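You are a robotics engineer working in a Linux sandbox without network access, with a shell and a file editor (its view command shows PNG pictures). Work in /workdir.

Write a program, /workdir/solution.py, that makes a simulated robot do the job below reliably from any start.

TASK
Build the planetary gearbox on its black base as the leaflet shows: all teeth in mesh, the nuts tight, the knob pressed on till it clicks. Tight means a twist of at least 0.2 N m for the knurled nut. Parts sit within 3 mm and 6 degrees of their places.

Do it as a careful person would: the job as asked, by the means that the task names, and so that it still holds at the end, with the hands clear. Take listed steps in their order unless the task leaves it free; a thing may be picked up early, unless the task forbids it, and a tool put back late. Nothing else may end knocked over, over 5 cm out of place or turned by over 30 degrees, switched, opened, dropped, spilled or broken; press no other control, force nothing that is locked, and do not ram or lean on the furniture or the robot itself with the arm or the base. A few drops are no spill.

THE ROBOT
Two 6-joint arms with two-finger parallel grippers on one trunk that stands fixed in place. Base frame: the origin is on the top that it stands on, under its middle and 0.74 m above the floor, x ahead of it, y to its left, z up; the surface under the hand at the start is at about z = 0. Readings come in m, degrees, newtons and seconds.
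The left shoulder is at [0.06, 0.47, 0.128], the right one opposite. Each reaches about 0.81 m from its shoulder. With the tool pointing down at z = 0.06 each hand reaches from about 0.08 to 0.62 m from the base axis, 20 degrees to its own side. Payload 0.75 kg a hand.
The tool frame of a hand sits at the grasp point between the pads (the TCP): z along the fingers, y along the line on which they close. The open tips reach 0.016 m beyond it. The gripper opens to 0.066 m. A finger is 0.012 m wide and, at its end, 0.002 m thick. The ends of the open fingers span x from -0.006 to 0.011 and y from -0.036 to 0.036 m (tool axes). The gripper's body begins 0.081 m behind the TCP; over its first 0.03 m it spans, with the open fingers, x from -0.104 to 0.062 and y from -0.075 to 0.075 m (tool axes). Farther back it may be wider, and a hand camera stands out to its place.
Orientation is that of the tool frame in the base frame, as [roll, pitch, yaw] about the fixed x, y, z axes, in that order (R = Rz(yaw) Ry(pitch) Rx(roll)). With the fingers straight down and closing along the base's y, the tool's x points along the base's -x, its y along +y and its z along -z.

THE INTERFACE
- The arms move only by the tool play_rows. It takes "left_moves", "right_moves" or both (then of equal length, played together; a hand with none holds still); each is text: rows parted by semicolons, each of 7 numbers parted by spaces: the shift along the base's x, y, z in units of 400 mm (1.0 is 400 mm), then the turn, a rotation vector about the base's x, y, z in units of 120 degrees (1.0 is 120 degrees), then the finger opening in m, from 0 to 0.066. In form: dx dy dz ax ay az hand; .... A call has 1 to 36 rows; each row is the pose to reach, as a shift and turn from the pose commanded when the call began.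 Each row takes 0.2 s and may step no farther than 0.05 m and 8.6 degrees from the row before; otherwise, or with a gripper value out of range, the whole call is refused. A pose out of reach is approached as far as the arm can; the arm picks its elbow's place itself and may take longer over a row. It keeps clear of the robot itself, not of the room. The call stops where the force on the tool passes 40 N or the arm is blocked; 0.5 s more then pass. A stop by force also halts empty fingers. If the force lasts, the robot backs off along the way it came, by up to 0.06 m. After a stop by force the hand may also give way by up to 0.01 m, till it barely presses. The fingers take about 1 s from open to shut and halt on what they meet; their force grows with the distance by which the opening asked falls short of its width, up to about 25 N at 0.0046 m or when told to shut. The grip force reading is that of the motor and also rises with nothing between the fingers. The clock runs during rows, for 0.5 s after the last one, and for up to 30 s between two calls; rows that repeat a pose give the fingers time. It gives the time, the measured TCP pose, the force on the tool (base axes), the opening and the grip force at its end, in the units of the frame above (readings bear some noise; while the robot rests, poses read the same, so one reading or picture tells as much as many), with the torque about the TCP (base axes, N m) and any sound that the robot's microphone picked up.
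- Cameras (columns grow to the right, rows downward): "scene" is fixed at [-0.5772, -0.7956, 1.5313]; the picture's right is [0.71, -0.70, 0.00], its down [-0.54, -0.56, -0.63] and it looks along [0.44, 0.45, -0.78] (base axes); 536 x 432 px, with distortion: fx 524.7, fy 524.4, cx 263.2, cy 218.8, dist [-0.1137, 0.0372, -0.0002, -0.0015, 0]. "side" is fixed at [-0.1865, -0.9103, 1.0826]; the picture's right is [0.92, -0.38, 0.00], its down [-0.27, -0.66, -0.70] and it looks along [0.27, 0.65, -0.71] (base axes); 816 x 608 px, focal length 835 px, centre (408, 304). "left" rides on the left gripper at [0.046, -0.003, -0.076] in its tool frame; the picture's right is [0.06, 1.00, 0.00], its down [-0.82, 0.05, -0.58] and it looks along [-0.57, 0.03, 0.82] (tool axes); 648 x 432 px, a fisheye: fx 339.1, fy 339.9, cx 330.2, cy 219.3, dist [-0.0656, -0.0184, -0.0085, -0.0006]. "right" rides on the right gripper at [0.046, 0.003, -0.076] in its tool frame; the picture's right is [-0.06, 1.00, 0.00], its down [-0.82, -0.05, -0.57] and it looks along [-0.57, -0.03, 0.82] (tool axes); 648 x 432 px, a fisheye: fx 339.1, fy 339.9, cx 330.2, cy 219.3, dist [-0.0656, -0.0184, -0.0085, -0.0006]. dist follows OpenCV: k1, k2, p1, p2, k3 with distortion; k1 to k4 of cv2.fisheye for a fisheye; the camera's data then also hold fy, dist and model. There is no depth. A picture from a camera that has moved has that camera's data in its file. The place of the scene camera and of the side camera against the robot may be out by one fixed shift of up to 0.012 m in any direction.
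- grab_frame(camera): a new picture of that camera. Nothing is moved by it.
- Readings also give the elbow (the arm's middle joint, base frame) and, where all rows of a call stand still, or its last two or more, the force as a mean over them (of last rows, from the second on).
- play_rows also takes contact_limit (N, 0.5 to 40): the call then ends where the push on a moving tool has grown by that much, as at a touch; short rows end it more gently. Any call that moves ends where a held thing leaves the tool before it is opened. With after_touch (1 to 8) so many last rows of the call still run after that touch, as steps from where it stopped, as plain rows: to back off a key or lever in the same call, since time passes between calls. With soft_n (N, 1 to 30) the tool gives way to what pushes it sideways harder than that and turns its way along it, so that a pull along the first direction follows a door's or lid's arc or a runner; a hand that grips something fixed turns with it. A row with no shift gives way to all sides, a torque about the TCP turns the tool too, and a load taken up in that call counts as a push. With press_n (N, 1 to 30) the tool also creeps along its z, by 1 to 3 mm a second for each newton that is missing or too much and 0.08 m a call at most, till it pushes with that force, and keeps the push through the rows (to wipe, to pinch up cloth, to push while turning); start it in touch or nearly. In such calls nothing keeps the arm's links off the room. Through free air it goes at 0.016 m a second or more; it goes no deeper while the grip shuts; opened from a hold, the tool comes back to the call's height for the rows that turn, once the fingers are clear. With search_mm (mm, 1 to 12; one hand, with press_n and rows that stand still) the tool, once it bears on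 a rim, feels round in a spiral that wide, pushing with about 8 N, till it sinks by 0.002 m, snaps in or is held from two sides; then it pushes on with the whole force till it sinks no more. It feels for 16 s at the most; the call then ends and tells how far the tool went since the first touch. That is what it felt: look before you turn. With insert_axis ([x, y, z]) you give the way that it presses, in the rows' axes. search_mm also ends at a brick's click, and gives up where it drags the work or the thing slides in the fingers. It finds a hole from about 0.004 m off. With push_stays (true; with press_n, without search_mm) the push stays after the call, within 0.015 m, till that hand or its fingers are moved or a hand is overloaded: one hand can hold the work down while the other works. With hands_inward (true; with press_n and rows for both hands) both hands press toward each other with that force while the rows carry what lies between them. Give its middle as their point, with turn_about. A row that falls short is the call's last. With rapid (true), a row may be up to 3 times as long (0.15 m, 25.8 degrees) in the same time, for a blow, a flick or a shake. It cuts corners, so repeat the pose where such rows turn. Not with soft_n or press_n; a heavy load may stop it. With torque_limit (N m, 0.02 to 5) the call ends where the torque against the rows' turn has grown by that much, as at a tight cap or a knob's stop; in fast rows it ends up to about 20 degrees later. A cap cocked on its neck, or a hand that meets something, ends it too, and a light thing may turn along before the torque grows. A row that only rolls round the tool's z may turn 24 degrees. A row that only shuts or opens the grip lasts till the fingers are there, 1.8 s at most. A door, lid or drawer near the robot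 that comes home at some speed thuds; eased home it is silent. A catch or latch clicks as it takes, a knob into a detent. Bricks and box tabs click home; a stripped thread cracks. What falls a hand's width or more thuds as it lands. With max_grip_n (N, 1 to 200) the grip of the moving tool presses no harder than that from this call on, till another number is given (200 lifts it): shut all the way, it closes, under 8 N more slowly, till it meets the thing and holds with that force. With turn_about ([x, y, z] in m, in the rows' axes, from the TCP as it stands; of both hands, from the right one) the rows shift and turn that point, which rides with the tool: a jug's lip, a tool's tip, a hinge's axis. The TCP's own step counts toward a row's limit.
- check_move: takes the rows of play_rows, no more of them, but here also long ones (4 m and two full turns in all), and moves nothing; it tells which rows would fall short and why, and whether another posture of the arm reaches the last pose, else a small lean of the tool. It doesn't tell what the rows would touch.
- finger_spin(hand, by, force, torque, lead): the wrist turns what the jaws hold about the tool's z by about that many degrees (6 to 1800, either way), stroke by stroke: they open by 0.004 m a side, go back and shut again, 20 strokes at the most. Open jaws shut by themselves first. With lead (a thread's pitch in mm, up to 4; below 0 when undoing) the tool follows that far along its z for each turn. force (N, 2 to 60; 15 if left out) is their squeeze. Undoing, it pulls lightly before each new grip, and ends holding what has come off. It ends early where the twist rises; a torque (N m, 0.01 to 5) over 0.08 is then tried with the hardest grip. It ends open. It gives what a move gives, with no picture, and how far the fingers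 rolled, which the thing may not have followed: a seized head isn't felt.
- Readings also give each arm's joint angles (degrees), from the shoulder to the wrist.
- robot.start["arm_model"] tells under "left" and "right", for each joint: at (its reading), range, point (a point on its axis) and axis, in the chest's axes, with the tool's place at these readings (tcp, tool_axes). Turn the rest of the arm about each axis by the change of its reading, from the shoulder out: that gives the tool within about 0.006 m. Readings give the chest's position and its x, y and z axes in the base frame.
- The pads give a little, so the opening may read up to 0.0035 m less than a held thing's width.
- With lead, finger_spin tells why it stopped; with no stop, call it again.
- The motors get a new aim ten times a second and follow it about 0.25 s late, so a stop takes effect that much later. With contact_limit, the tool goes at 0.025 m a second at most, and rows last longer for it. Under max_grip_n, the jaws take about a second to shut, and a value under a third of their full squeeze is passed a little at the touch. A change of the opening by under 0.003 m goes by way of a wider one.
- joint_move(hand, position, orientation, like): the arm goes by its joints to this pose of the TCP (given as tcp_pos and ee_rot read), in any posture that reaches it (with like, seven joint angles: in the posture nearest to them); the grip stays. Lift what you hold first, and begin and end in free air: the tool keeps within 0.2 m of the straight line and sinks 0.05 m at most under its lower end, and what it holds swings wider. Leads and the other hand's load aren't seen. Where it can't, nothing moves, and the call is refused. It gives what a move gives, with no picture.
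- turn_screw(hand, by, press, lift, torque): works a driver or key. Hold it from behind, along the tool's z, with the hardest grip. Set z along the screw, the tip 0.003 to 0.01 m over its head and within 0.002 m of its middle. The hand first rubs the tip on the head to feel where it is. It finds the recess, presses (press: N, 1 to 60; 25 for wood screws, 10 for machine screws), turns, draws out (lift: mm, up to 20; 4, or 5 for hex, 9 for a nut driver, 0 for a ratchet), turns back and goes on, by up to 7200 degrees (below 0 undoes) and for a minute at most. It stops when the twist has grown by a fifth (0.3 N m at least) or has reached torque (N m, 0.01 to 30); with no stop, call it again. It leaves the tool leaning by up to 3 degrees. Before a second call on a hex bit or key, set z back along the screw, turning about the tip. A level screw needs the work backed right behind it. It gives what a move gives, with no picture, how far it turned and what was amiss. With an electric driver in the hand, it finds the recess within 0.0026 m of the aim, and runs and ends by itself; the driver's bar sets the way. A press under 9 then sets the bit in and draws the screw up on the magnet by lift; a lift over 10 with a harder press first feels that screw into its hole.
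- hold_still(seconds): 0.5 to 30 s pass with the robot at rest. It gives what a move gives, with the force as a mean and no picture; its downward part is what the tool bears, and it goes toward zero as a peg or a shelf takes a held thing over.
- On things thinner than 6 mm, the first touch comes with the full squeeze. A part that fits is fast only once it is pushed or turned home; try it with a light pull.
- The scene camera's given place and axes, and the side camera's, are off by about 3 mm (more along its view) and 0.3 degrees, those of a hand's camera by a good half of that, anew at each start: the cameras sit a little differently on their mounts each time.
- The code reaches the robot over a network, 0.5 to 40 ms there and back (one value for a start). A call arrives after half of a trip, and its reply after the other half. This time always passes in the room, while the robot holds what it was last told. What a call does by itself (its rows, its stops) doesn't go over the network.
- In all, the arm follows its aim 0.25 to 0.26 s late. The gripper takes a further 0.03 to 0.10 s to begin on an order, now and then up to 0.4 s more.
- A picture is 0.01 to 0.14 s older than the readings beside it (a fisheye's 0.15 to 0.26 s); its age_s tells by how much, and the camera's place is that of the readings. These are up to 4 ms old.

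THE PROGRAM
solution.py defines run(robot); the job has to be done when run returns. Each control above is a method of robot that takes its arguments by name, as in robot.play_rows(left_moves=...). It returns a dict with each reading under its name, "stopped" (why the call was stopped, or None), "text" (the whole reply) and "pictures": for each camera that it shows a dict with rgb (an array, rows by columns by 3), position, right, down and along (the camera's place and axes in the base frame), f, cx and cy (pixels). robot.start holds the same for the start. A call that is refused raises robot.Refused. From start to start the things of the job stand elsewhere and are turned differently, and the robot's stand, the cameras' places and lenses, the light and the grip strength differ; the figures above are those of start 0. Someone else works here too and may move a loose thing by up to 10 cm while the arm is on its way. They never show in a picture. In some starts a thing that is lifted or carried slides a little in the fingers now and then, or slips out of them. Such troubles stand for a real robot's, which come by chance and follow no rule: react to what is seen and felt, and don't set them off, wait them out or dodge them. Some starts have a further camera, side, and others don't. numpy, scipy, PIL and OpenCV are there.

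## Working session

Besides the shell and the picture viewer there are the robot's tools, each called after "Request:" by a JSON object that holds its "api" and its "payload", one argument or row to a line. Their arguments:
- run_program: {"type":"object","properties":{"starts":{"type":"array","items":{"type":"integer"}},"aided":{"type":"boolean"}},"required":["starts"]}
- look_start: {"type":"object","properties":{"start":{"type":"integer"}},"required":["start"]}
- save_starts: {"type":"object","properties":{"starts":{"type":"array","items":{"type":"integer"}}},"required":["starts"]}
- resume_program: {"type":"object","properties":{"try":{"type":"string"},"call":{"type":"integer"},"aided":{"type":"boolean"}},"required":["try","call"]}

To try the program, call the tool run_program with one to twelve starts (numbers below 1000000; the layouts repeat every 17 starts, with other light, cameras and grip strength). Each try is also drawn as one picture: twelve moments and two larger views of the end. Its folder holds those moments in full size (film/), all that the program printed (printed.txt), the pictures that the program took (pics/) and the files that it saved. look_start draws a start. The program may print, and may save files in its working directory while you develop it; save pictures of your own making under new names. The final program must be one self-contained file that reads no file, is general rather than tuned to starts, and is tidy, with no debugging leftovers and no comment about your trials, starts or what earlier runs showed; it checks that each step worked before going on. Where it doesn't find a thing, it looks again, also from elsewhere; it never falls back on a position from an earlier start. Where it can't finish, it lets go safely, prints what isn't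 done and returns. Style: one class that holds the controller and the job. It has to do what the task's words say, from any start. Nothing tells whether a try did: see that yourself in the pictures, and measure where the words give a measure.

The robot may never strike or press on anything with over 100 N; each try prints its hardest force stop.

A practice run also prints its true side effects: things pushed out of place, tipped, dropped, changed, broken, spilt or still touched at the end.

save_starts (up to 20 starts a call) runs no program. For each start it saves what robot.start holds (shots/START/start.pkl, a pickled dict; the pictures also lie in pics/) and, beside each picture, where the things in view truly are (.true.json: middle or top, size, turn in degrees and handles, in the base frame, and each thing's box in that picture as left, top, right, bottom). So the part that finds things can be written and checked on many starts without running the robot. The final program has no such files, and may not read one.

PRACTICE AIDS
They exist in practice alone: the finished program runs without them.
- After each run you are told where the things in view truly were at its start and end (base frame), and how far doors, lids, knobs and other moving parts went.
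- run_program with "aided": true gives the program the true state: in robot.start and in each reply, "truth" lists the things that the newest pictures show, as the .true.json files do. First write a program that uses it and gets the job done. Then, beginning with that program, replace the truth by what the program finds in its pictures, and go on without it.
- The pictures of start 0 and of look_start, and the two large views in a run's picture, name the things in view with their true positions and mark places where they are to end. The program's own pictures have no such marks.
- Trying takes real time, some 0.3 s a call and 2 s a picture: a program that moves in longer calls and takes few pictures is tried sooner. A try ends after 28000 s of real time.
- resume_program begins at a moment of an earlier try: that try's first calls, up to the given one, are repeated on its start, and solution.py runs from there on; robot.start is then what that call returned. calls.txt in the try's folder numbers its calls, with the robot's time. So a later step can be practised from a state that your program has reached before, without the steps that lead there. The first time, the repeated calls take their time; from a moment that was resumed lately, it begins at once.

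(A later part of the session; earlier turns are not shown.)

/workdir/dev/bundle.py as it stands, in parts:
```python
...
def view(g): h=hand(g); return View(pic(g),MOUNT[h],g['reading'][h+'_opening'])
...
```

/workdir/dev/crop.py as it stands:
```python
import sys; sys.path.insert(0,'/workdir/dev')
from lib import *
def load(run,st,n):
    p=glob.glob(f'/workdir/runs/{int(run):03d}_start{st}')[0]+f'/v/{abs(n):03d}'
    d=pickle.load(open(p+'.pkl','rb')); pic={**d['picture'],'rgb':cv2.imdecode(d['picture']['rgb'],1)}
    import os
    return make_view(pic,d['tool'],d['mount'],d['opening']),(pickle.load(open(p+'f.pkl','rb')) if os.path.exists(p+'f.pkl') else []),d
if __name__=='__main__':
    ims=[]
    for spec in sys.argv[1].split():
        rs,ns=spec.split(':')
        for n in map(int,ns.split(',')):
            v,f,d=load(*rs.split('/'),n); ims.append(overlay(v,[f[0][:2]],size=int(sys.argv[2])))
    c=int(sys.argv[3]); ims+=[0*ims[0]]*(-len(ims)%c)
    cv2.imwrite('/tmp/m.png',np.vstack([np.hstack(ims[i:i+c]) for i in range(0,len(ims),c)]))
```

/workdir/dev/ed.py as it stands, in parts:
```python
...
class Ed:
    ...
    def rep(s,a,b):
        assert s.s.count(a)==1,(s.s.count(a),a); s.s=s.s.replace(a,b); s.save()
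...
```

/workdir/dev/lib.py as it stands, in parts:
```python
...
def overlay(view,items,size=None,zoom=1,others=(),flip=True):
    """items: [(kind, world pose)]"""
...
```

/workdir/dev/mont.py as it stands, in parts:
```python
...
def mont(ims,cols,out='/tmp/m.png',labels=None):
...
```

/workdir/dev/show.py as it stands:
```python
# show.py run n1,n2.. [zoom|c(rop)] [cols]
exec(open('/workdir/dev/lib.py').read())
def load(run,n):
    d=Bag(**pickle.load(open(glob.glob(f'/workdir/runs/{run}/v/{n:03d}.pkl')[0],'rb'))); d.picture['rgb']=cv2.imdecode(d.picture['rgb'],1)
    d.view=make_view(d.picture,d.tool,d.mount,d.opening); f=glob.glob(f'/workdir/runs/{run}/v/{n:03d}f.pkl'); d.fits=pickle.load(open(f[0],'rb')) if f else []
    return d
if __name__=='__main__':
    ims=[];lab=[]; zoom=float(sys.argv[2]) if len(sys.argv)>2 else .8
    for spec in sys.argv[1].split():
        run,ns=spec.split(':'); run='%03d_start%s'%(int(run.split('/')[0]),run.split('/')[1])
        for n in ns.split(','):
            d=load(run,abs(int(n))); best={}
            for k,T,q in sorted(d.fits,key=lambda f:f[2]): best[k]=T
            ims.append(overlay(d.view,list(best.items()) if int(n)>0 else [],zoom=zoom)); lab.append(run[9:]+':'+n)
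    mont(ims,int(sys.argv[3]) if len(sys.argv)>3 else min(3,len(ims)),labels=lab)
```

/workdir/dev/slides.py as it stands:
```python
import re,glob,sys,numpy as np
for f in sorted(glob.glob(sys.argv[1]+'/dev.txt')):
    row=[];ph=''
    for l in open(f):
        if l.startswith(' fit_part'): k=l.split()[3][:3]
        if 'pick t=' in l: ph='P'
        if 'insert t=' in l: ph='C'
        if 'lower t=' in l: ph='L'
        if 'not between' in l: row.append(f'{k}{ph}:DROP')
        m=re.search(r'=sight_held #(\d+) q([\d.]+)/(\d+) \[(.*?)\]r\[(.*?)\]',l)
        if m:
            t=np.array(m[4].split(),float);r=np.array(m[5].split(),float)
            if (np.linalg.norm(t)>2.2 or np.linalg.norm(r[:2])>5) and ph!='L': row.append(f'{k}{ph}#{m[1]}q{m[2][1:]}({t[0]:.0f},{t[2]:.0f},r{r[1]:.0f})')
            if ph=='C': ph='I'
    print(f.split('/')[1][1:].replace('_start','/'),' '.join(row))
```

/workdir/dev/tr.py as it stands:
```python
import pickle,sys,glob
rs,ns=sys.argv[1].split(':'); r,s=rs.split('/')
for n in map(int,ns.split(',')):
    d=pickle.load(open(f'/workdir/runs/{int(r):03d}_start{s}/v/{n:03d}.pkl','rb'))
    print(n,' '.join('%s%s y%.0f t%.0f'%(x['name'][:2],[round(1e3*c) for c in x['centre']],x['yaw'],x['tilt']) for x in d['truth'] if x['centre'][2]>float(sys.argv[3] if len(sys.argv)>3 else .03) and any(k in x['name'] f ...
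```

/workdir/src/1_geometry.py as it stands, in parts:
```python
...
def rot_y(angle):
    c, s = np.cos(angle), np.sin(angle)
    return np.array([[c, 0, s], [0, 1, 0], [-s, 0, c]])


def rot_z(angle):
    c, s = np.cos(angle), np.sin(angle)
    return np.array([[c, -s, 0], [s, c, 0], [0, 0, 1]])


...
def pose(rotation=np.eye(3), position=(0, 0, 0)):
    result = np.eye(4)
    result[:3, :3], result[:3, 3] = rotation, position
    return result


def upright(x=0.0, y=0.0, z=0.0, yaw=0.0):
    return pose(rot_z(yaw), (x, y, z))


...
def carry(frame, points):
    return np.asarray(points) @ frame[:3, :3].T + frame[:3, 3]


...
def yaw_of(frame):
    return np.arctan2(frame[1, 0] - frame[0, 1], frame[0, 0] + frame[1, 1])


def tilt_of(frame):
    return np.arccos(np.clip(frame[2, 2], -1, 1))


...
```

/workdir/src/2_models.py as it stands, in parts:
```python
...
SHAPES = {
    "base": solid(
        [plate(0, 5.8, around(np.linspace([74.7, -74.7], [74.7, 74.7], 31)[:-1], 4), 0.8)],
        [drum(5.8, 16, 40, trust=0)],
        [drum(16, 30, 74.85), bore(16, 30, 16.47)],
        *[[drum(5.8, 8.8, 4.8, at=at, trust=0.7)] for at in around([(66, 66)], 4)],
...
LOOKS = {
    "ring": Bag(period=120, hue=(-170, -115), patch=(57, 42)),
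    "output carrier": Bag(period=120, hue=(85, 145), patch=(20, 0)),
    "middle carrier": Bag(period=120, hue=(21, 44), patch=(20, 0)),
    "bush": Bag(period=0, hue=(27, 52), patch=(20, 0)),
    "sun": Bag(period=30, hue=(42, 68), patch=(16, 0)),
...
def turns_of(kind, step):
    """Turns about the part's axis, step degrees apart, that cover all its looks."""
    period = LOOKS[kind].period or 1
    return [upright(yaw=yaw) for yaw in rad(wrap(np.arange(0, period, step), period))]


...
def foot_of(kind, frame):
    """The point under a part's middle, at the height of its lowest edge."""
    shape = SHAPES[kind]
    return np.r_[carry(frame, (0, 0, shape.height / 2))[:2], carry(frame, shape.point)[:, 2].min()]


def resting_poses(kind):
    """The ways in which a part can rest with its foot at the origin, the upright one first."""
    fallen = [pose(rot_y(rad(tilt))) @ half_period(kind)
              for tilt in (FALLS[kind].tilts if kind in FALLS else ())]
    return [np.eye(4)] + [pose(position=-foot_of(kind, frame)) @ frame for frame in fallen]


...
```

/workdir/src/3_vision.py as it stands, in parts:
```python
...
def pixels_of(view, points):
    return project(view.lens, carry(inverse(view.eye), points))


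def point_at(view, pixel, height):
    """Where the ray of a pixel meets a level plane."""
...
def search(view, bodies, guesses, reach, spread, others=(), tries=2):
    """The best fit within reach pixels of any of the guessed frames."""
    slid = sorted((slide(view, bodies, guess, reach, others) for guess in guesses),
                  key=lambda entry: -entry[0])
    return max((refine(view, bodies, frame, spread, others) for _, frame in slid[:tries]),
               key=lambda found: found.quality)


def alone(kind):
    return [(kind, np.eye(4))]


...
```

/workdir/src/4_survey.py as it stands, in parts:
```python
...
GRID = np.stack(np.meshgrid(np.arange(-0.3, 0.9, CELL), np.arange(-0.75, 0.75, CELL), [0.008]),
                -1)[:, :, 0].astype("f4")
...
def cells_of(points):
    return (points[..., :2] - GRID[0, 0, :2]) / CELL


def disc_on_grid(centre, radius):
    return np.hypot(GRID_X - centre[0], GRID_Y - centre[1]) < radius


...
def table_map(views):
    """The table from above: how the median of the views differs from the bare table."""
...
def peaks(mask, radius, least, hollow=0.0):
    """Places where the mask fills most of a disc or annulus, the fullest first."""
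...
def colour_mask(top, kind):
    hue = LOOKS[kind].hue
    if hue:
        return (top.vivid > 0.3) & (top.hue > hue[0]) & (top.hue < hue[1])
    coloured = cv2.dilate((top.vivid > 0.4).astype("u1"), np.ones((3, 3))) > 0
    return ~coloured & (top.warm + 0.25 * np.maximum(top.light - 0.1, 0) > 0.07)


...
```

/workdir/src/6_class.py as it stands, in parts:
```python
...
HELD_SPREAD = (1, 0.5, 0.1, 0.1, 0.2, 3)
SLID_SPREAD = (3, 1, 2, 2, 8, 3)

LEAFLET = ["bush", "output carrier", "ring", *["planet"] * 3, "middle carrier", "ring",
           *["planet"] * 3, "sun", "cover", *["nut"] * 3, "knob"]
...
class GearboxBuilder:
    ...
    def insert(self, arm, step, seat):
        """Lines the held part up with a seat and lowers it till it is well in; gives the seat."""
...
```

```bash
cd /workdir && cat src/4_survey.py; cat dev/lib.py
```

```text
# ---------------------------------------------------------------- finding things on the table

CELL = 2.5 * MM
GRID = np.stack(np.meshgrid(np.arange(-0.3, 0.9, CELL), np.arange(-0.75, 0.75, CELL), [0.008]),
                -1)[:, :, 0].astype("f4")
GRID_X, GRID_Y = GRID[..., 0], GRID[..., 1]


def cells_of(points):
    return (points[..., :2] - GRID[0, 0, :2]) / CELL


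def disc_on_grid(centre, radius):
    return np.hypot(GRID_X - centre[0], GRID_Y - centre[1]) < radius


def from_above(view):
    """Log brightness and two colour axes on the grid, against the table's; NaN where unseen."""
    pixels = pixels_of(view, GRID).astype("f4")
    seen = (lookup(view.clear, pixels) > 5) & disc_on_grid(view.eye[:2, 3], 1.8 * view.eye[2, 3])
    colour = np.log(cv2.remap(view.image, pixels, None, cv2.INTER_LINEAR) + 12)
    middle = seen & (abs(GRID_X - 0.23) < 0.2) & (abs(GRID_Y) < 0.5)
    colour -= np.median(colour[middle if middle.sum() > 1500 else seen], axis=0)
    colour[~seen] = np.nan
    return (colour @ [[1 / 3, 1, 0], [1 / 3, -0.5, 0.866], [1 / 3, -0.5, -0.866]]).astype("f2")


def table_map(views):
    """The table from above: how the median of the views differs from the bare table."""
    layers = np.sort([from_above(view) for view in views], axis=0)
    count = np.isfinite(layers).sum(0)
    colour = np.nan_to_num(np.take_along_axis(layers, count[None] // 2, 0)[0].astype("f4"))
    light, a, b = np.moveaxis(colour, 2, 0)
    return Bag(seen=count[..., 0] > 0, light=light, hue=deg(np.arctan2(b, a)),
               vivid=np.hypot(a, b), warm=a + 0.577 * b)


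def peaks(mask, radius, least, hollow=0.0):
    """Places where the mask fills most of a disc or annulus, the fullest first."""
    steps = np.arange(-int(radius / CELL), int(radius / CELL) + 1) * CELL
    away = np.hypot(*np.meshgrid(steps, steps))
    kernel = ((away <= radius) & (away >= hollow)).astype("f4")
    fill = cv2.GaussianBlur(cv2.filter2D(mask.astype("f4"), -1, kernel / kernel.sum()), (0, 0), 2)
    top = (fill > least) & (fill >= cv2.dilate(fill, np.ones(kernel.shape, "u1")))
    places = []
    for place in GRID[top][np.argsort(-fill[top])][:200, :2]:
        if all(norm(place - other) > radius for other in places):
            places.append(place)
    return places


def find_base(view):
    """The base in a view whose pose may still be some degrees out."""
    top = table_map([view])
    dark = top.seen & (top.light < -0.55) & (top.vivid < 0.45)
    fits = [Bag(quality=0.0, support=0.0)]
    for place in peaks(dark, 0.075, 0.5)[:3]:
        if min(norm(place - shoulder[:2]) for shoulder in SHOULDERS.values()) < 0.17:
            continue
        guesses = [upright(*point_at(view, pixels_of(view, [*place, 0.008]), z + 0.02)[:2], z, yaw)
                   for yaw in rad(np.arange(0, 360, 6)) for z in (-0.015, 0, 0.015)]
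        found = search(view, alone("base"), guesses, 30, (30, 30, 30, 5, 5, 10), tries=6)
        fits += [refine(view, alone("base"), found.pose @ upright(yaw=k * pi / 2),
                        (30, 30, 30, 5, 5, 10)) for k in range(4)]
    return max(fits, key=lambda found: found.support)


def fit_arm_errors(sightings):
    """The base's pose, and for each arm its joints' zero errors and a shift, from sightings.

    A sighting is (hand, joint angles as read, the base's pose in the tool frame).
    """
    usual = np.r_[rad([0.3, 0.3, 0.3, 3, 3, 3]), [0.01] * 3]

    def unpack(x):
        return upright(x[0], x[1], 0, x[2]), dict(zip(SHOULDERS, x[3:].reshape(2, 9)))

    def misfit(x):
        base, errors = unpack(x)
        rows = [error / usual for error in errors.values()]
        for hand, q, seen in sightings:
            tool = forward(SHOULDERS[hand] + errors[hand][6:], q + errors[hand][:6])
            rows.append(twist(base, tool @ seen) / np.r_[[MM] * 3, rad([0.25] * 3)])
        return np.concatenate(rows)

    first = forward(SHOULDERS[sightings[0][0]], sightings[0][1]) @ sightings[0][2]
    guess = np.r_[first[:2, 3], yaw_of(first), np.zeros(18)]
    return unpack(least_squares(misfit, guess, loss="soft_l1", f_scale=2).x)


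def measure_room(top, base):
    """The table's open area and the heights of what stands round it, from a map of all of it."""
    bare = cv2.morphologyEx((top.seen & (top.warm < 0.08)).astype("u1"), cv2.MORPH_OPEN,
                            np.ones((7, 7)))
    _, labels, sizes, _ = cv2.connectedComponentsWithStats(bare)
    bare = labels == 1 + sizes[1:, cv2.CC_STAT_AREA].argmax()
    rows = bare.sum(1) * CELL > 0.1
    ys = GRID_Y[rows, 0]
    far, near = np.where(bare, GRID_X, -9)[rows].max(1), np.where(bare, GRID_X, 9)[rows].min(1)
    foot, wall = np.percentile(far, [20, 70])
    sides = ys[median_filter(far, 61) < (foot + wall) / 2 + CELL][[0, -1]]
    leaflet = (GRID_X > foot) & (GRID_Y > sides[0]) & (GRID_Y < sides[1])
    free = (GRID_X > np.percentile(near, 30)) & (GRID_X < wall) & rows[:, None] & ~leaflet
    free &= (abs(carry(inverse(base), GRID)[..., :2]).max(2) > 0.078) & ~disc_on_grid((0, 0), 0.056)
    heights = np.where(leaflet, np.minimum(1.8 * (GRID_X - foot), 0.27), -1).astype("f4")
    heights[disc_on_grid((0, 0), 0.05)] = 0.09
    heights[(GRID_X > wall) | ((GRID_X < 0.015) & (abs(GRID_Y) < 0.035))] = 2
    for shoulder in SHOULDERS.values():
        free &= ~disc_on_grid(shoulder, 0.112)
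        heights[disc_on_grid(shoulder, 0.108)] = 0.02
        heights[disc_on_grid(shoulder, 0.065)] = 0.2
    return Bag(free=free, heights=heights)


def colour_mask(top, kind):
    hue = LOOKS[kind].hue
    if hue:
        return (top.vivid > 0.3) & (top.hue > hue[0]) & (top.hue < hue[1])
    coloured = cv2.dilate((top.vivid > 0.4).astype("u1"), np.ones((3, 3))) > 0
    return ~coloured & (top.warm + 0.25 * np.maximum(top.light - 0.1, 0) > 0.07)


def under_top(kind, frame, points):
    """Which of the points lie under the top of a part."""
    shape, points = SHAPES[kind], carry(inverse(frame), points)
    return points[:, 2] < lookup(shape.high, points[:, :2] / shape.cell + shape.half)


def overlap(a, b):
    """Whether two things, each with a kind and a pose, claim the same room."""
    small, large = sorted((a, b), key=lambda thing: SHAPES[thing.kind].radius)
    foot = foot_of(small.kind, small.pose)
    return (norm(foot - foot_of(large.kind, large.pose)) < 0.022 or tilt_of(large.pose) < 0.1
            and under_top(large.kind, large.pose, foot + np.c_[circle(8 * MM, 8), np.zeros(8)]).any())


def fit_resting(view, kind, level, reach, others=(), fallen=True):
    """The best fit of a part that rests near a level frame; it is taken to stand unless it
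    clearly does not."""
    fits = []
    for rest in resting_poses(kind)[:None if fallen else 1]:
        turns = (turns_of(kind, 5) if abs(rest[2, 2]) > 0.99 else
                 [upright(yaw=yaw) for yaw in rad(np.arange(0, 360, 10))])
        fit = search(view, [(kind, rest)], [level @ turn for turn in turns], reach,
                     (20, 20, 0.25, 0.1, 0.1, 10), others, tries=3)
        fits.append(Bag(kind=kind, pose=upright(*fit.pose[:3, 3], yaw_of(fit.pose)) @ rest,
                        quality=fit.quality - 0.05 * bool(fits)))
    return max(fits, key=lambda fit: fit.quality)


def spot_parts(views, top, room, lost=None):
    """The parts on the table in these views, whose map is top; a lost kind may have fallen over."""
    found = []
    for kind, look in LOOKS.items():
        outer, inner = np.array(look.patch) * MM
        for place in peaks(room.free & colour_mask(top, kind), outer, 0.35, inner)[:30]:
            place = np.r_[place, 0.008]
            showing = [view for view in views
                       if lookup(view.clear, pixels_of(view, place))
                       > 0.6 * outer * view.lens.focal[0] / norm(view.eye[:3, 3] - place)]
            fits = []
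            for view in sorted(showing, key=lambda view: norm(view.eye[:3, 3] - place))[:2]:
                foot = point_at(view, pixels_of(view, place), 0.4 * SHAPES[kind].height)
                fits.append(fit_resting(view, kind, upright(*foot[:2]), int(6 / view.eye[2, 3]),
                                        fallen=kind == lost))
            found += sorted(fits, key=lambda fit: fit.quality)[-1:]
    parts = []
    for part in sorted(found, key=lambda part: -part.quality + 0.05 * (part.kind == "nut")):
        least = 0.3 if part.kind in ("nut", lost) else 0.38
        if part.quality > least and not any(overlap(part, other) for other in parts):
            parts.append(part)
    return parts


import glob,pickle,json,time,sys
sys.path.insert(0,'/workdir/dev')
for f in sorted(glob.glob('/workdir/src/[0-9]_*.py')): exec(compile(open(f).read(),f,'exec'))
from mont import mont
np.set_printoptions(suppress=True,linewidth=200,precision=2)
cv2.setNumThreads(1)
MOUNT={'left':pose(rot_exp([-.4901,-.461,1.4599]),[.0464,-.0028,-.076]),'right':pose(rot_exp([-.469,-.4971,1.5744]),[.0464,.0028,-.076])}
def oldshots(path):
    L=pickle.load(open(glob.glob(f'/workdir/runs/{path}/log.pkl')[0],'rb')); out=[]
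    for n,kw,r,c in L:
        if n=='grab_frame' and 'reading' in r and kw['camera'] in MOUNT:
            h=kw['camera']; p=r['pictures'][h]; out.append(Bag(hand=h,picture=p,tool=camera_pose(p)@inverse(MOUNT[h]),opening=r['reading'][h+'_opening'],tag=r.get('tag')))
    return out
NAMES={'bronze bush':'bush','planet gear':'planet','ring gear':'ring','sun gear':'sun','gearbox cover':'cover','knurled nut':'nut'}
def true_pose(t):
    k=NAMES.get(t['name'],t['name']); yaw=rad(t['yaw']); off={'output carrier':(7.3,0),'middle carrier':(7.3,0),'cover':(0,16.2),'ring':(0,9.1)}.get(k,(0,0))
    T=upright(*t['centre'][:2],t['foot_top_z'][0],yaw)@upright(-off[0]*MM,-off[1]*MM,0,rad(-30) if k in('ring','cover') else 0)
    return k,T
def truth(n):
    out={}
    for f in glob.glob(f'/workdir/shots/{n%17}/pics/*.true.json'):
        for t in json.load(open(f))['things']: out[(t['name'],*t['centre'])]=true_pose(t)
    return list(out.values())
def overlay(view,items,size=None,zoom=1,others=(),flip=True):
    """items: [(kind, world pose)]"""
    uv=[draw_edges(view,edges_in_view(view,alone(k),T,[o for j,o in enumerate(items) if j!=i]+list(others)),T)[0] for i,(k,T) in enumerate(items)]
    if size and len(uv[0]):
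        c=(uv[0].max(0)+uv[0].min(0))/2; zoom=size/(np.ptp(uv[0],axis=0).max()*1.15+16); o=c-size/2/zoom; dim=(size,size)
    else: o=np.zeros(2); dim=(int(648*zoom),int(432*zoom))
    im=cv2.warpAffine(np.clip(view.image[:,:,::-1],0,255).astype('u1'),np.c_[np.eye(2)*zoom,-o*zoom],dim,flags=cv2.INTER_CUBIC)
    for i,u in enumerate(uv):
        for p in (u-o)*zoom: cv2.circle(im,tuple(np.round(p*16).astype(int)),10 if zoom<1.5 else 16,[(255,0,255),(0,255,0),(0,255,255),(255,255,0)][min(i,1+i%3)],-1,cv2.LINE_AA,4)
    return np.ascontiguousarray(im[::-1,::-1]) if flip else im
```

```bash
cd /workdir && for f in runs/0{17,18,19,21,23}*/dev.txt; do awk -v f=$f '/^ fit_part/{k=$4} /^ *(pick|insert|lower|let_go|screw|inspect) t=/{c=$1; ct=$2; g=""} /=carry_over/{c="over"} /=fingers/{g=g" f"$4} /=sight_held/{g=g" held"} /not between|slipped|dropped/{if(n++<4)print substr(f,6,12),k,c,ct,$2,$3,g}' $f; done; ls -d runs/0{17,18,19,21,23}* | wc -l; python dev/slides.py 'runs/023_*' | cut -c1-150 | head -40
```

```text
017_start1/d ring pick t=156 pick 169.1  f12.1
017_start1/d cover pick t=667 carry_over 688.1  f30.9 held
017_start1/d nut pick t=954 pick 971.7  f24.8
017_start6/d nut pick t=877 pick 897.1  f24.5
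019_start11/ nut pick t=1473 pick 1490.7  f24.7
019_start12/ planet pick t=546 pick 575.9  f25.9
019_start8/d output pick t=117 pick 135.8  f52.3
021_start1/d planet pick t=585 carry_over 617.0  f32.2 held
021_start15/ nut lower t=804 settle 830.4  held held
023_start15/ planet lower t=326 lower 330.8 
023_start15/ planet pick t=2476 carry_over 2505.4  f32.0 held
023_start34/ ring pick t=208 pick 224.9  f12.6
023_start34/ planet insert t=303 settle 308.3  held
023_start36/ nut pick t=892 pick 909.1  f24.4
37
23/1 plaP#59q.52(1,2,r-1)
23/15 plaP#37q.43(-0,4,r-7) plaL:DROP plaP#152q.48(-1,2,r-2) plaP:DROP
23/34 busC#4q.55(0,3,r1) outC#11q.61(3,0,r0) rinP#17q.42(-2,-3,r-40) rinP:DROP plaI:DROP
23/36 nutP:DROP nutP#139q.48(2,-1,r-0)
23/38 outP#10q.68(1,2,r0) plaC#89q.58(-0,-0,r-7) plaI#90q.34(-3,-7,r47) plaI#91q.45(3,3,r15) plaC#134q.49(-2,-1,r-22)
23/41 sunC#79q.54(1,-2,r-1) nutP#91q.57(-2,1,r-0) knoP#144q.54(-1,2,r10)
23/44 busI#5q.59(0,4,r0) plaP#37q.49(0,3,r-1) sunP#78q.57(2,-0,r-1) covC#91q.33(1,-0,r6)
23/6 sunI#85q.47(1,-2,r2) nutP#105q.40(-3,4,r2) nutC#106q.47(2,-3,r-1) nutP#143q.46(-1,3,r-4) nutC#144q.40(2,-3,r4) knoP#177q.59(2,0,r0)
```

```bash
cd /workdir && tail -qn1 runs/02*/printed.txt | cut -c1-100; cat dev/x_topple.py; cat build.sh; awk '/fit_part t=1176 /{p=1} p' runs/023_start36/dev.txt | grep -E "plan|sight_loose|INT|look_for|open_place|sight_held" | head -40 | cut -c1-140
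```

```text
built 0 real 591 cpu 93
built 0 real 456 cpu 74
built 10 real 599 cpu 47
built 17 real 1382 cpu 64
built 14 real 2535 cpu 123
built 17 real 1414 cpu 71
built 17 real 1249 cpu 62
built 17 real 1553 cpu 70
built 11 real 858 cpu 62
built 17 real 1392 cpu 66
built 0 real 114 cpu 2
built 0 real 98 cpu 1
built 17 real 1232 cpu 95
built 5 real 4254 cpu 194
built 10 real 1553 cpu 138
built 15 real 1209 cpu 121
built 10 real 2157 cpu 170
built 17 real 1146 cpu 88
built 17 real 1314 cpu 93
built 17 real 1657 cpu 109


def _topple(d, kind, away=-50):
    global lean_for
    best = (1e9,)
    for part in d.hunt(kind):
        maps = obstacle_maps(d.room.heights, d.bodies(part))
        for arm in d.arms:
            for start in alike(kind, part.pose):
                for side in (1, -1):
                    grip = grip_pose(kind, rad(GRIPS[kind].angles[0]), side, rad(35))
                    c = d.stance_cost(arm, start @ grip, .06, hand_points((GRIPS[kind].width + GRIPS[kind].room) * MM), maps)
                    if c < best[0]: best = (c, arm, part, start, grip)
    c, arm, part, start, grip = best
    _log('TOPPLE', kind, c)
    if c > BLOCKED: return
    part.pose = start
    keep = [p for p in d.loose if p.kind == kind and p is not part]
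    d.pick(arm, part, grip, GRIPS[kind].width)
    old = lean_for
    lean_for = lambda h: rad(away)
    try: d.let_go(arm)
    finally: lean_for = old
    d.look_for(arm, kind)
    _log('TRUTH', _truth(d, kind.split()[0], -1))
    step = Bag(kind=kind, rim=0, rest=0, seats=lambda: alike(kind, upright(z=.06)))
    failed = []
    for n in range(7):
        parts = [p for p in d.loose if p.kind == kind and all(norm(p.pose[:2, 3] - k.pose[:2, 3]) > .02 for k in keep)]
        if not parts:
            print(kind, 'not refound'); d.loose = [p for p in d.loose if p.kind != kind]; d.hunt(kind); continue
        t0 = _time.process_time()
        way = d.plan(step, parts, failed)
        _log('plan cpu %.1f' % (_time.process_time() - t0))
        if not way.fallen:
            print(kind, 'upright after', n); return
        try: d.pick(way.arm, way.part, way.grip, way.width)
        except InterruptedError as e: print(kind, e)
        failed.append(way)
        t0 = _time.process_time()
        d.let_go(way.arm)
        _log('let_go cpu %.1f' % (_time.process_time() - t0)); t0 = _time.process_time()
        d.look_for(way.arm, kind)
        _log('look_for cpu %.1f' % (_time.process_time() - t0))
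        _log('TRUTH', _truth(d, kind.split()[0], -1))
    print(kind, 'NOT righted')


def _main(d):
    d.get_bearings()
    for kind in ("nut", "planet", "sun", "knob", "bush", "output carrier", "middle carrier"):
        try: _topple(d, kind)
        except (RuntimeError, InterruptedError) as e:
            print(kind, 'stopped', e)
            for arm in d.arms:
                if arm.held: d.let_go(arm)
    d.stand_down()
#!/bin/bash
# ./build.sh [dev [extra.py]]
cd /workdir; cat src/[0-9]_*.py > solution.py
if [ "$1" = dev ]; then cat dev/hooks.py $2 >> solution.py; fi
python -c "import ast;ast.parse(open('/workdir/solution.py').read())"; date
  =plan right cost 140 from [411.5 -308.5] lean -175 q [ 24  15 113   0  46  -8] tilt180 False
   =sight_loose #132 q0.51/159 [0.3 -0.1 0.5]r[0.0 0.0 -1.5] z0.7 tilt180
   =sight_loose #133 q0.45/173 [-1.8 -1.1 -17.2]r[-175.4 -40.5 0.0] z-0.5 tilt0
   !!INT pick 1188.6 the nut has moved
  =look_for[3] kn nu
  =plan right cost 5 from [410.0 -309.7] lean 8 q [ 26  12 116  -3  42  18] tilt0 True
   =sight_loose #135 q0.50/143 [2.0 1.2 16.4]r[176.8 34.0 0.0] z-0.0 tilt180
   !!INT pick 1202.3 the nut has moved
  =look_for[3] kn nu@180
  =plan right cost 141 from [412.0 -308.6] lean -175 q [ 23  15 113   3  47 -35] tilt180 False
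   =sight_loose #137 q0.48/144 [-0.4 0.5 0.4]r[0.0 -0.0 2.2] z0.4 tilt180
   =sight_loose #138 q0.44/167 [-0.6 -0.7 1.2]r[-0.0 0.0 3.6] z1.6 tilt180
   =sight_held #139 q0.48/152 [1.9 0.0 -1.2]r[0.4 -0.5 -0.0] gap 23.2
   =open_place [422.7 -546.6 29.5] lean -175 q [  0  39  83 -23 101 -26]
  =look_for[3] kn nu?
  =plan right cost 21 from [398.2 -556.3] lean 8 q [-14   7 125   0  39   1] tilt0 True
   =sight_loose #141 q0.49/142 [0.0 -0.5 16.3]r[173.7 -47.4 0.0] z0.3 tilt180
   !!INT pick 1257.2 the nut has moved
  =look_for[3] kn nu@180
  =plan right cost 136 from [398.2 -556.8] lean -170 q [-17   7 125   8  38 -38] tilt180 False
   =sight_loose #143 q0.51/146 [0.0 -0.0 0.5]r[0.0 -0.0 3.6] z0.8 tilt180
   =sight_loose #144 q0.44/151 [-2.3 -0.7 -16.9]r[40.7 -175.3 0.0] z-0.1 tilt0
   !!INT pick 1278.6 the nut has moved
  =look_for[3] kn nu?
  =plan right cost 8 from [396.0 -557.5] lean 8 q [-11   7 124  -7  42  46] tilt0 True
   =sight_loose #146 q0.50/149 [2.1 0.3 16.4]r[110.6 -142.0 0.0] z0.3 tilt180
   !!INT pick 1293.5 the nut has moved
  =look_for[3] kn nu@180
  =plan right cost 137 from [398.1 -557.2] lean -170 q [-19   8 123  12  42 -66] tilt180 False
   =sight_loose #148 q0.49/139 [0.3 0.7 0.4]r[0.0 -0.0 -5.3] z0.7 tilt180
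   =sight_loose #149 q0.43/151 [-2.4 -1.5 -17.0]r[55.2 -171.3 0.0] z-0.3 tilt0
   !!INT pick 1312.5 the nut has moved
  =look_for[3] kn nu?
  =plan right cost 18 from [396.0 -558.0] lean -8 q [-15  15 112   1  59  10] tilt0 True
   =sight_loose #151 q0.49/146 [2.1 1.0 16.1]r[76.6 -162.9 0.0] z-0.2 tilt180
   !!INT pick 1329.8 the nut has moved
  =look_for[3] kn nu@180
  =plan right cost 146 from [398.0 -556.9] lean -180 q [-14  11 118   0  49  57] tilt180 False
   =sight_loose #153 q0.52/160 [-0.5 -0.3 0.2]r[0.0 -0.0 -5.8] z0.0 tilt180
   =sight_loose #154 q0.47/188 [-0.5 -0.1 0.8]r[0.0 0.0 -1.9] z0.8 tilt180
```

```bash
cd /workdir && python dev/tr.py 23/36:132,133,135,141,153 nut 0; python dev/crop.py "23/36:132,133,135,138,139,141,144,146 23/41:89,90,91 23/6:103,104" 300 5
```

```text
132 kn[408, -309, 8] y139 t180 kn[316, -106, 92] y-25 t0 kn[315, 6, 92] y-143 t0
133 kn[408, -309, 8] y139 t180 kn[316, -106, 92] y-25 t0 kn[315, 6, 92] y-143 t0
135 kn[408, -309, 8] y139 t180 kn[316, -106, 92] y-25 t0 kn[315, 6, 92] y-143 t0
141 kn[393, -557, 8] y83 t180 kn[316, -106, 92] y-25 t0 kn[315, 6, 92] y-143 t0
153 kn[393, -557, 8] y83 t180 kn[316, -106, 92] y-25 t0 kn[315, 6, 92] y-143 t0
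```

View /tmp/m.png

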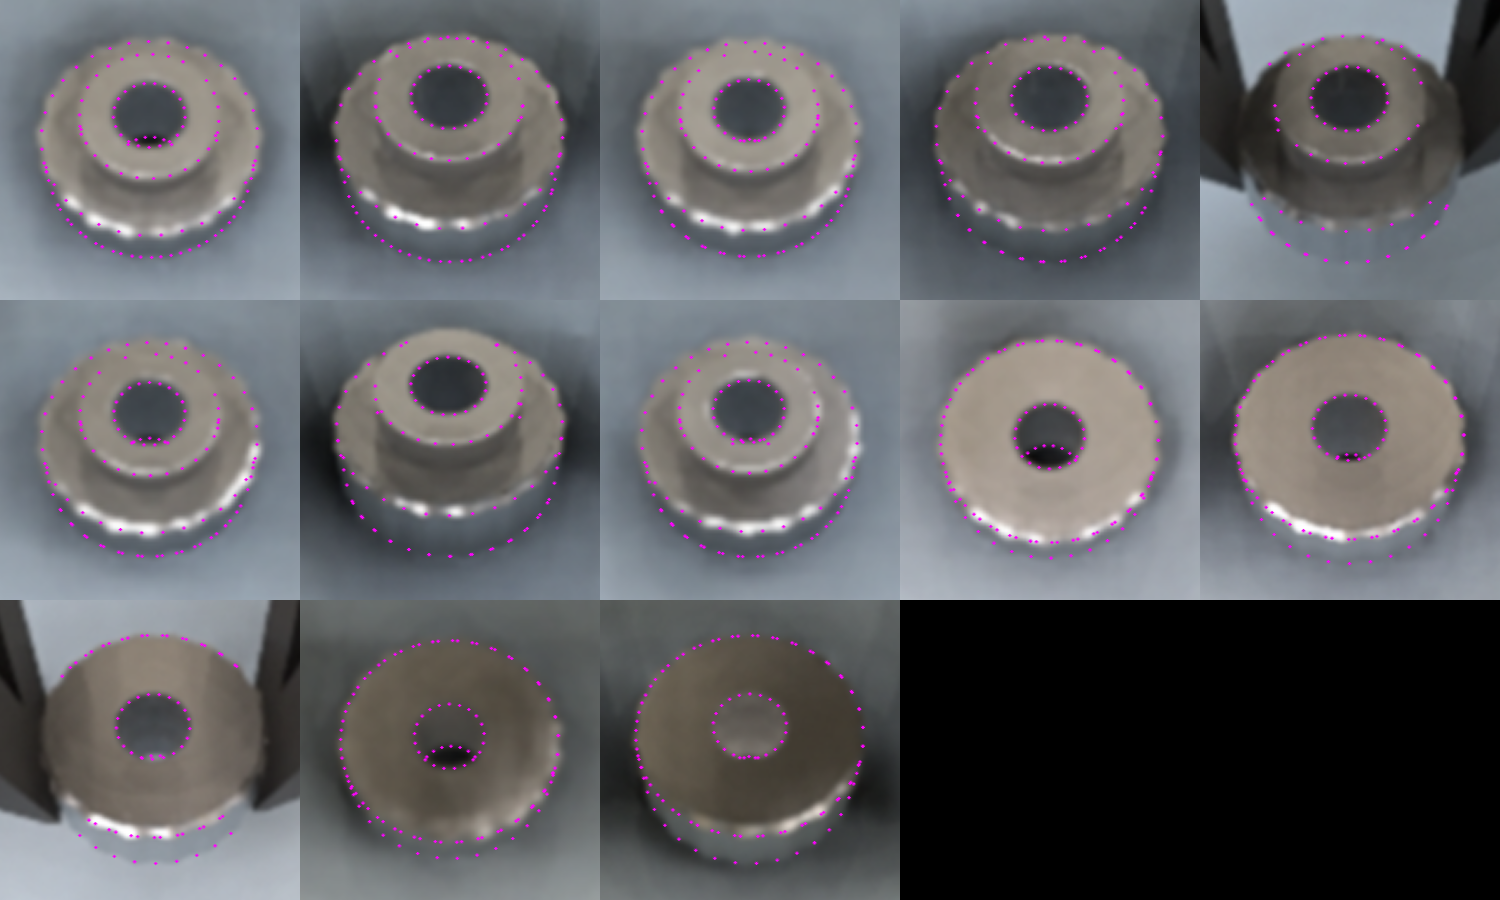

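```bash
cd /workdir && awk '/fit_part t=1104 /{p=1} p' runs/023_start34/dev.txt | head -12 | cut -c1-260;  awk '/fit_part t=1104 /{p=1} p' runs/023_start34/dev.txt | tail -22 | cut -c1-200; python - <<'E'
import pickle,glob
for s in (15,34,38,41):
    print(s,[round(1e3*pickle.load(open(f,'rb'))['opening'],1) for f in sorted(glob.glob(f'runs/023_start{s}/v/0[2-4]?.pkl'))])
E
```

```text
 fit_part t=1104 c=865 planet
  =hunt[61] co kn nu nu nu pl@90? pl@90? su
  =plan left cost 107 from [-142.0 486.8] lean -75 q [167 -23 157  11  32 -33] tilt90 False
  pick t=1168 c=926 left planet
   !! play_rows 1183.0 left hand out of reach: row 11 (row 11: the arm would meet the robot's body; short by 0.009 m and 3.0 degrees)
   !! play_rows 1185.5 left hand out of reach: row 10 (row 10: the arm would meet the robot's body; short by 0.012 m and 0.0 degrees)
   !! play_rows 1189.5 left hand out of reach: row 17 (row 17: the arm would meet the robot's body; short by 0.012 m and 1.0 degrees)
   !!INT pick 1189.5 the way of the left hand is barred
  let_go t=1190 c=931 left
  =look_for[3] co kn nu nu nu pl@90? pl@90? su
  =plan left cost 147 from [-142.0 486.8] lean -75 q [167 -23 157  11  32 -33] tilt90 False
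  pick t=1196 c=937 left planet
   !! play_rows 1588.7 right hand out of reach: row 9 (row 9: the arm would meet the robot's body; short by 0.011 m and 0.0 degrees)
   !! play_rows 1595.9 right hand out of reach: row 14 (row 14: the arm would meet the robot's body; short by 0.005 m and 2.0 degrees)
   !!INT pick 1595.9 the way of the right hand is barred
  let_go t=1596 c=1176 right
  =look_for[3] co kn nu nu nu pl@90? pl@90? su
  =plan left cost 219 from [-133.8 498.8] lean 85 q [166 -19 153   3  42 146] tilt90 False
  pick t=1603 c=1182 left planet
   !! play_rows 1614.3 left hand out of reach: row 17 (row 17: the arm would meet the robot's body; short by 0.024 m and 1.0 degrees)
   !! play_rows 1616.4 left hand out of reach: row 8 (row 8: the arm would meet the robot's body; short by 0.011 m and 0.0 degrees)
   !! play_rows 1620.4 left hand out of reach: row 17 (row 17: the arm would meet the robot's body; short by 0.01 m and 0.0 degrees)
   !!INT pick 1620.4 the way of the left hand is barred
  let_go t=1620 c=1187 left
  =look_for[4] co kn nu nu nu pl@90? pl@90? su
  =plan right cost 241 from [-138.4 -453.3] lean 45 q [169  19 119   4  85   4] tilt90 False
  pick t=1630 c=1194 right planet
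   !! play_rows 1643.7 right hand out of reach: row 11 (row 11: the arm would meet the robot's body; short by 0.025 m and 6.0 degrees)
   !! play_rows 1646.0 right hand out of reach: row 9 (row 9: the arm would meet the robot's body; short by 0.01 m and 0.0 degrees)
   !! play_rows 1653.3 right hand out of reach: row 14 (row 14: the arm would meet the robot's body; short by 0.005 m and 2.0 degrees)
   !!INT pick 1653.3 the way of the right hand is barred
  let_go t=1653 c=1201 right
  =look_for[3] co kn nu nu nu pl@90? pl@90? su
  !!INT fit_part 1659.9 the planet could not be put in
15 [65.7, 50.6, 50.6, 32.0, 32.0, 32.0, 32.0, 66.0, 50.8, 50.8, 32.0, 32.0, 32.0, 32.0, 66.0, 51.2, 51.2, 31.7, 31.7, 31.7, 66.1, 66.1, 66.1, 66.1, 66.1, 51.0, 51.0, 32.1, 32.1, 32.1]
34 [31.2, 65.8, 31.1, 31.1, 12.4, 12.5, 12.1, 65.9, 51.0, 51.0, 32.1, 32.1, 66.0, 66.0, 66.0, 66.0, 66.0, 51.0, 51.0, 32.2, 32.2, 32.2, 32.2, 66.0, 51.2, 51.2, 32.3, 32.3, 32.3, 32.2]
38 [65.7, 50.6, 50.6, 32.0, 32.0, 32.0, 32.0, 65.9, 51.1, 51.1, 32.2, 32.2, 32.2, 32.2, 66.0, 51.4, 51.4, 32.4, 32.4, 32.4, 32.4, 66.1, 66.1, 66.1, 52.0, 51.7, 51.8, 51.8, 65.8, 31.0]
41 [66.1, 51.0, 51.0, 32.4, 32.4, 32.4, 32.4, 66.0, 50.8, 50.8, 32.0, 32.0, 32.0, 32.0, 66.1, 50.9, 50.9, 32.2, 32.2, 32.2, 32.2, 66.0, 66.0, 66.0, 51.7, 52.0, 52.1, 52.1, 66.0, 30.8]
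```

```bash
cd /workdir && cp -r src src_bak23 && cat dev/ed.py && cat > dev/t_mask.py <<'E'
from show import *
ims=[]
for run,n,kind in (('023_start15',41,'planet'),('023_start34',33,'planet'),('023_start34',36,'planet'),('023_start38',63,'planet'),('023_start38',63,'ring'),('023_start15',44,'planet')):
    d=load(run,n); top=table_map([d.view]); m=colour_mask(top,kind)&(top.light>-0.6 if not LOOKS[kind].hue else True)
    c=cells_of(point_at(d.view,pixels_of(d.view,carry(d.base,(0,0,.04))),.008)).astype(int); sl=np.s_[c[1]-60:c[1]+60,c[0]-60:c[0]+60]
    im=cv2.remap(d.view.image,pixels_of(d.view,GRID).astype('f4'),None,1)[sl][:,:,::-1].astype('u1')
    ims.append(np.vstack([cv2.resize(x,None,fx=2.2,fy=2.2) for x in (im,np.dstack([m[sl]*255]*3).astype('u1'),np.dstack([np.clip(255+top.light[sl]*150,0,255)]*3).astype('u1'))]))
cv2.imwrite('/tmp/m.png',np.hstack(ims))
E
cd dev && python t_mask.py
```

```text
import re
class Ed:
    def __init__(s,p): s.p='/workdir/'+p; s.s=open(s.p).read()
    def rep(s,a,b):
        assert s.s.count(a)==1,(s.s.count(a),a); s.s=s.s.replace(a,b); s.save()
    def method(s,name,new):
        m=re.search(r'    def %s\(self.*?(?=\n    def |\n    # ----|\n\ndef )'%name,s.s,re.S); assert m,name
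        s.s=s.s[:m.start()]+new.strip('\n')+'\n'+s.s[m.end():]; s.save()
    def func(s,name,new):
        m=re.search(r'^def %s\(.*?(?=\n\n\S|\n*\Z)'%name,s.s,re.S|re.M); assert m,name
        s.s=s.s[:m.start()]+new.strip('\n')+('\n' if s.s[m.end()-1]=='\n' else '')+s.s[m.end():]; s.save()
    def save(s): open(s.p,'w').write(s.s)
```

View /tmp/m.png

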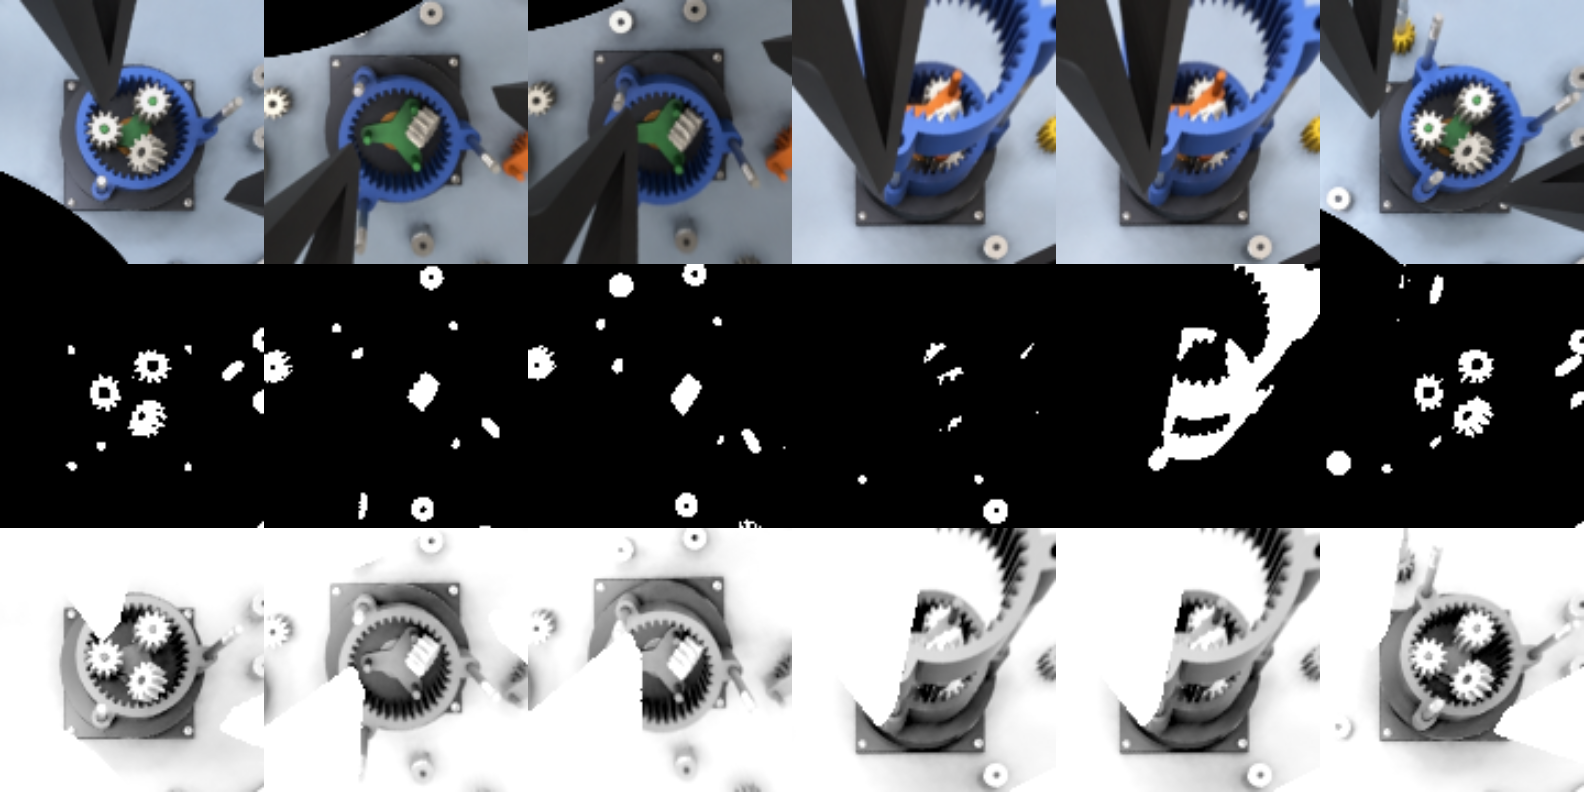

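```bash
cd /workdir && cat >> src/4_survey.py <<'E'
def tumbles(kind):
    """Poses of a part, spread over all the ways in which it may lie with its middle at the origin."""
    period, middle = LOOKS[kind].period, upright(z=-SHAPES[kind].height / 2)
    step, steepest = {"ring": (8, 32), "cover": (8, 32), "planet": (15, 90)}.get(kind, (15, 180))
    return [pose(rot_z(way) @ rot_y(tilt) @ rot_z(-way)) @ turn @ middle
            for tilt in rad(np.arange(0, steepest + 1, step))
            for way in np.linspace(0, 2 * pi, 1 + int(np.sin(tilt) * 360 / step), endpoint=False)
            for turn in turns_of(kind, step if period > 30 else 10)]


def spot_perched(view, kind, base, heights, others):
    """Fits of a part that has fallen on the gearbox, with its middle near one of the heights."""
    top = table_map([view])
    mask = colour_mask(top, kind) & ((top.light > -0.6) | (top.vivid > 0.3))
    mask &= disc_on_grid(point_at(view, pixels_of(view, carry(base, (0, 0, 0.04))), 0), 0.14)
    rays = [pixels_of(view, np.r_[place, 0.008]) for place in peaks(mask, 0.018, 0.25)[:8]]
    spots = [[point_at(view, ray, z) for z in heights] for ray in rays]
    poses, fits = tumbles(kind), []
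    for places in spots:
        guesses = [pose(position=place) @ tumble for place in places for tumble in poses]
        fits.append(search(view, alone(kind), guesses, 24, FREE_SPREAD, others, tries=10))
    return fits


E
python - <<'E'
import sys; sys.path.insert(0,'dev')
from ed import Ed
Ed('src/6_class.py').rep('SLID_SPREAD = (3, 1, 2, 2, 8, 3)\n','SLID_SPREAD = (3, 1, 2, 2, 8, 3)\nFREE_SPREAD = (10, 10, 10, 10, 10, 10)\n')
E
cat > dev/t_perch.py <<'E'
from show import *
ims=[]
for run,n,kind in (('023_start15',41,'planet'),('023_start15',44,'planet'),('023_start34',33,'planet'),('023_start34',36,'planet'),('023_start34',50,'planet'),('023_start34',92,'planet')):
    d=load(run,n); base=d.arm.base; t=time.time()
    others=[('base',base)]+[(p.kind,base@p.pose) for p in d.built if p.kind!=kind]
    fits=spot_perched(d.view,kind,base,np.arange(.02,.075,.02),others)
    print(run,n,'%.1fs'%(time.time()-t))
    for f in fits: print('  q%.2f/%.0f'%(f.quality,f.support),carry(f.pose,(0,0,.008))*1e3,deg(tilt_of(f.pose)).round())
    ims.append(overlay(d.view,[(kind,f.pose) for f in fits if f.quality>.3],zoom=.8))
mont(ims,3)
E
cd dev && python t_perch.py
```

```text
023_start15 41 8.1s
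  q0.73/365 [348.88  77.2   59.62] 48.0
  q0.73/319 [355.39  27.65  50.5 ] 2.0
  q0.77/314 [311.67  52.92  50.  ] 1.0
  q0.32/104 [398.93  40.88  57.18] 92.0
023_start15 44 9.5s
  q0.74/342 [348.01  77.76  60.7 ] 49.0
  q0.73/300 [354.58  27.95  50.88] 2.0
  q0.78/302 [310.99  53.32  50.67] 1.0
  q0.42/48 [446.72  26.57  13.56] 90.0
  q0.37/55 [307.99 -48.09  25.11] 57.0
023_start34 33 6.1s
  q0.53/231 [223.29 -66.73  56.18] 55.0
  q0.25/83 [211.69  -8.14  85.95] 90.0
  q0.37/101 [292.79 -43.03  54.7 ] 51.0
023_start34 36 5.8s
  q0.57/220 [225.01 -64.83  52.78] 62.0
  q0.29/72 [218.76   0.42  70.1 ] 90.0
  q0.30/45 [264.19 -32.28  48.37] 48.0
023_start34 50 10.0s
  q0.65/362 [228.58 -62.67  49.51] 43.0
  q0.71/367 [177.69 -49.65  47.31] 1.0
  q0.72/409 [223.14 -27.33  47.23] 0.0
  q0.29/92 [303.42 -49.23  53.8 ] 89.0
  q0.24/103 [235.63  77.45  25.3 ] 71.0
023_start34 92 11.6s
  q0.71/419 [219.71 -76.88  50.4 ] 4.0
  q0.55/56 [242.86 -61.45  25.22] 26.0
  q0.75/385 [227.12 -25.73  46.49] 1.0
  q0.40/42 [ 171.39 -145.35   20.41] 93.0
  q0.27/77 [ 231.92 -136.73   35.5 ] 93.0
  q0.74/138 [179.72 -45.34  46.04] 1.0
```

```bash
cd /workdir/dev && cat > t_flip.py <<'E'
from show import *
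import re
def both(d,T):
    out=[]
    for rest in resting_poses('nut')[::3]:
        f=search(d.view,[('nut',rest)],[upright(*foot_of('nut',T))],20,(20,20,.25,.1,.1,10),tries=3); out+=[f.quality,f.support]
    return out
R={0:[],180:[]}
for run in sorted(glob.glob('/workdir/runs/02[013]_*')):
    for l in open(run+'/dev.txt'):
        m=re.search(r'=sight_loose #(\d+) q0.[3-9]',l)
        if not m: continue
        n=int(m[1]); f=pickle.load(open(f'{run}/v/{n:03d}f.pkl','rb'))
        if f[0][0]!='nut': continue
        d=load(run.split('/')[-1],n); T=f[0][1]
        t=min([x for x in d.truth if 'nut' in x['name']],key=lambda x:norm(x['centre']-T[:3,3]))['tilt']
        if t in R: R[t].append(both(d,T)+[d.view.eye[2,3]])
for t,r in R.items():
    r=np.array(r)
    for far in (1,0):
        s=r[(r[:,4]>.12)==far]; print(t,far,len(s),'dq',np.percentile(s[:,2]-s[:,0],[0,10,50,90,100]),'ratio',np.percentile(s[:,3]/s[:,1],[0,10,50,90,100]))
E
python t_flip.py
```

```text
0 1 38 dq [-0.41 -0.37 -0.28 -0.2  -0.16] ratio [0.4  0.43 0.52 0.6  0.64]
0 0 52 dq [-0.46 -0.39 -0.33 -0.23 -0.08] ratio [0.35 0.36 0.42 0.5  0.63]
180 1 15 dq [0.05 0.1  0.16 0.24 0.25] ratio [1.14 1.29 1.49 1.84 1.92]
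180 0 9 dq [0.13 0.13 0.18 0.22 0.26] ratio [1.32 1.33 1.66 1.9  2.21]
```

```bash
cd /workdir/dev && cat > /tmp/a.py <<'E'
import sys; sys.path.insert(0,'/workdir/dev')
from show import *
for n in (133,144,149,134,140):
    d=load('023_start36',n); p=[p for p in d.loose if p.kind=='nut']
    if not p: continue
    p=p[0]
    level=upright(*foot_of('nut',p.pose),yaw_of(p.pose))
    for rest in resting_poses('nut')[::3]:
      for reach in 12,20:
        f=search(d.view,[('nut',rest)],[level],reach,(20,20,.25,.1,.1,10),tries=3); print(n,deg(tilt_of(rest)),reach,round(f.quality,2),round(f.support),(f.pose-level)[:3,3]*1e3)
E
python /tmp/a.py
```

```text
133 0.0 12 0.43 158 [-1.79 -1.12 -1.18]
133 0.0 20 0.43 158 [-1.79 -1.12 -1.18]
133 180.0 12 0.45 173 [-0.37 -0.37  1.15]
133 180.0 20 0.45 173 [-0.37 -0.37  1.15]
144 0.0 12 0.42 150 [-2.26 -0.65 -0.95]
144 0.0 20 0.42 150 [-2.26 -0.65 -0.95]
144 180.0 12 0.44 151 [-0.32 -0.19  1.02]
144 180.0 20 0.44 151 [-0.32 -0.19  1.02]
149 0.0 12 0.4 144 [-2.43 -1.54 -1.  ]
149 0.0 20 0.4 144 [-2.43 -1.54 -1.  ]
149 180.0 12 0.43 151 [-0.78 -0.62  1.03]
149 180.0 20 0.43 151 [-0.78 -0.62  1.03]
134 0.0 12 0.44 75 [ 0.88  1.55 -0.04]
134 0.0 20 0.44 75 [ 0.88  1.55 -0.04]
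134 180.0 12 0.47 84 [ 2.28  2.09 -0.01]
134 180.0 20 0.47 84 [ 2.28  2.09 -0.01]
```

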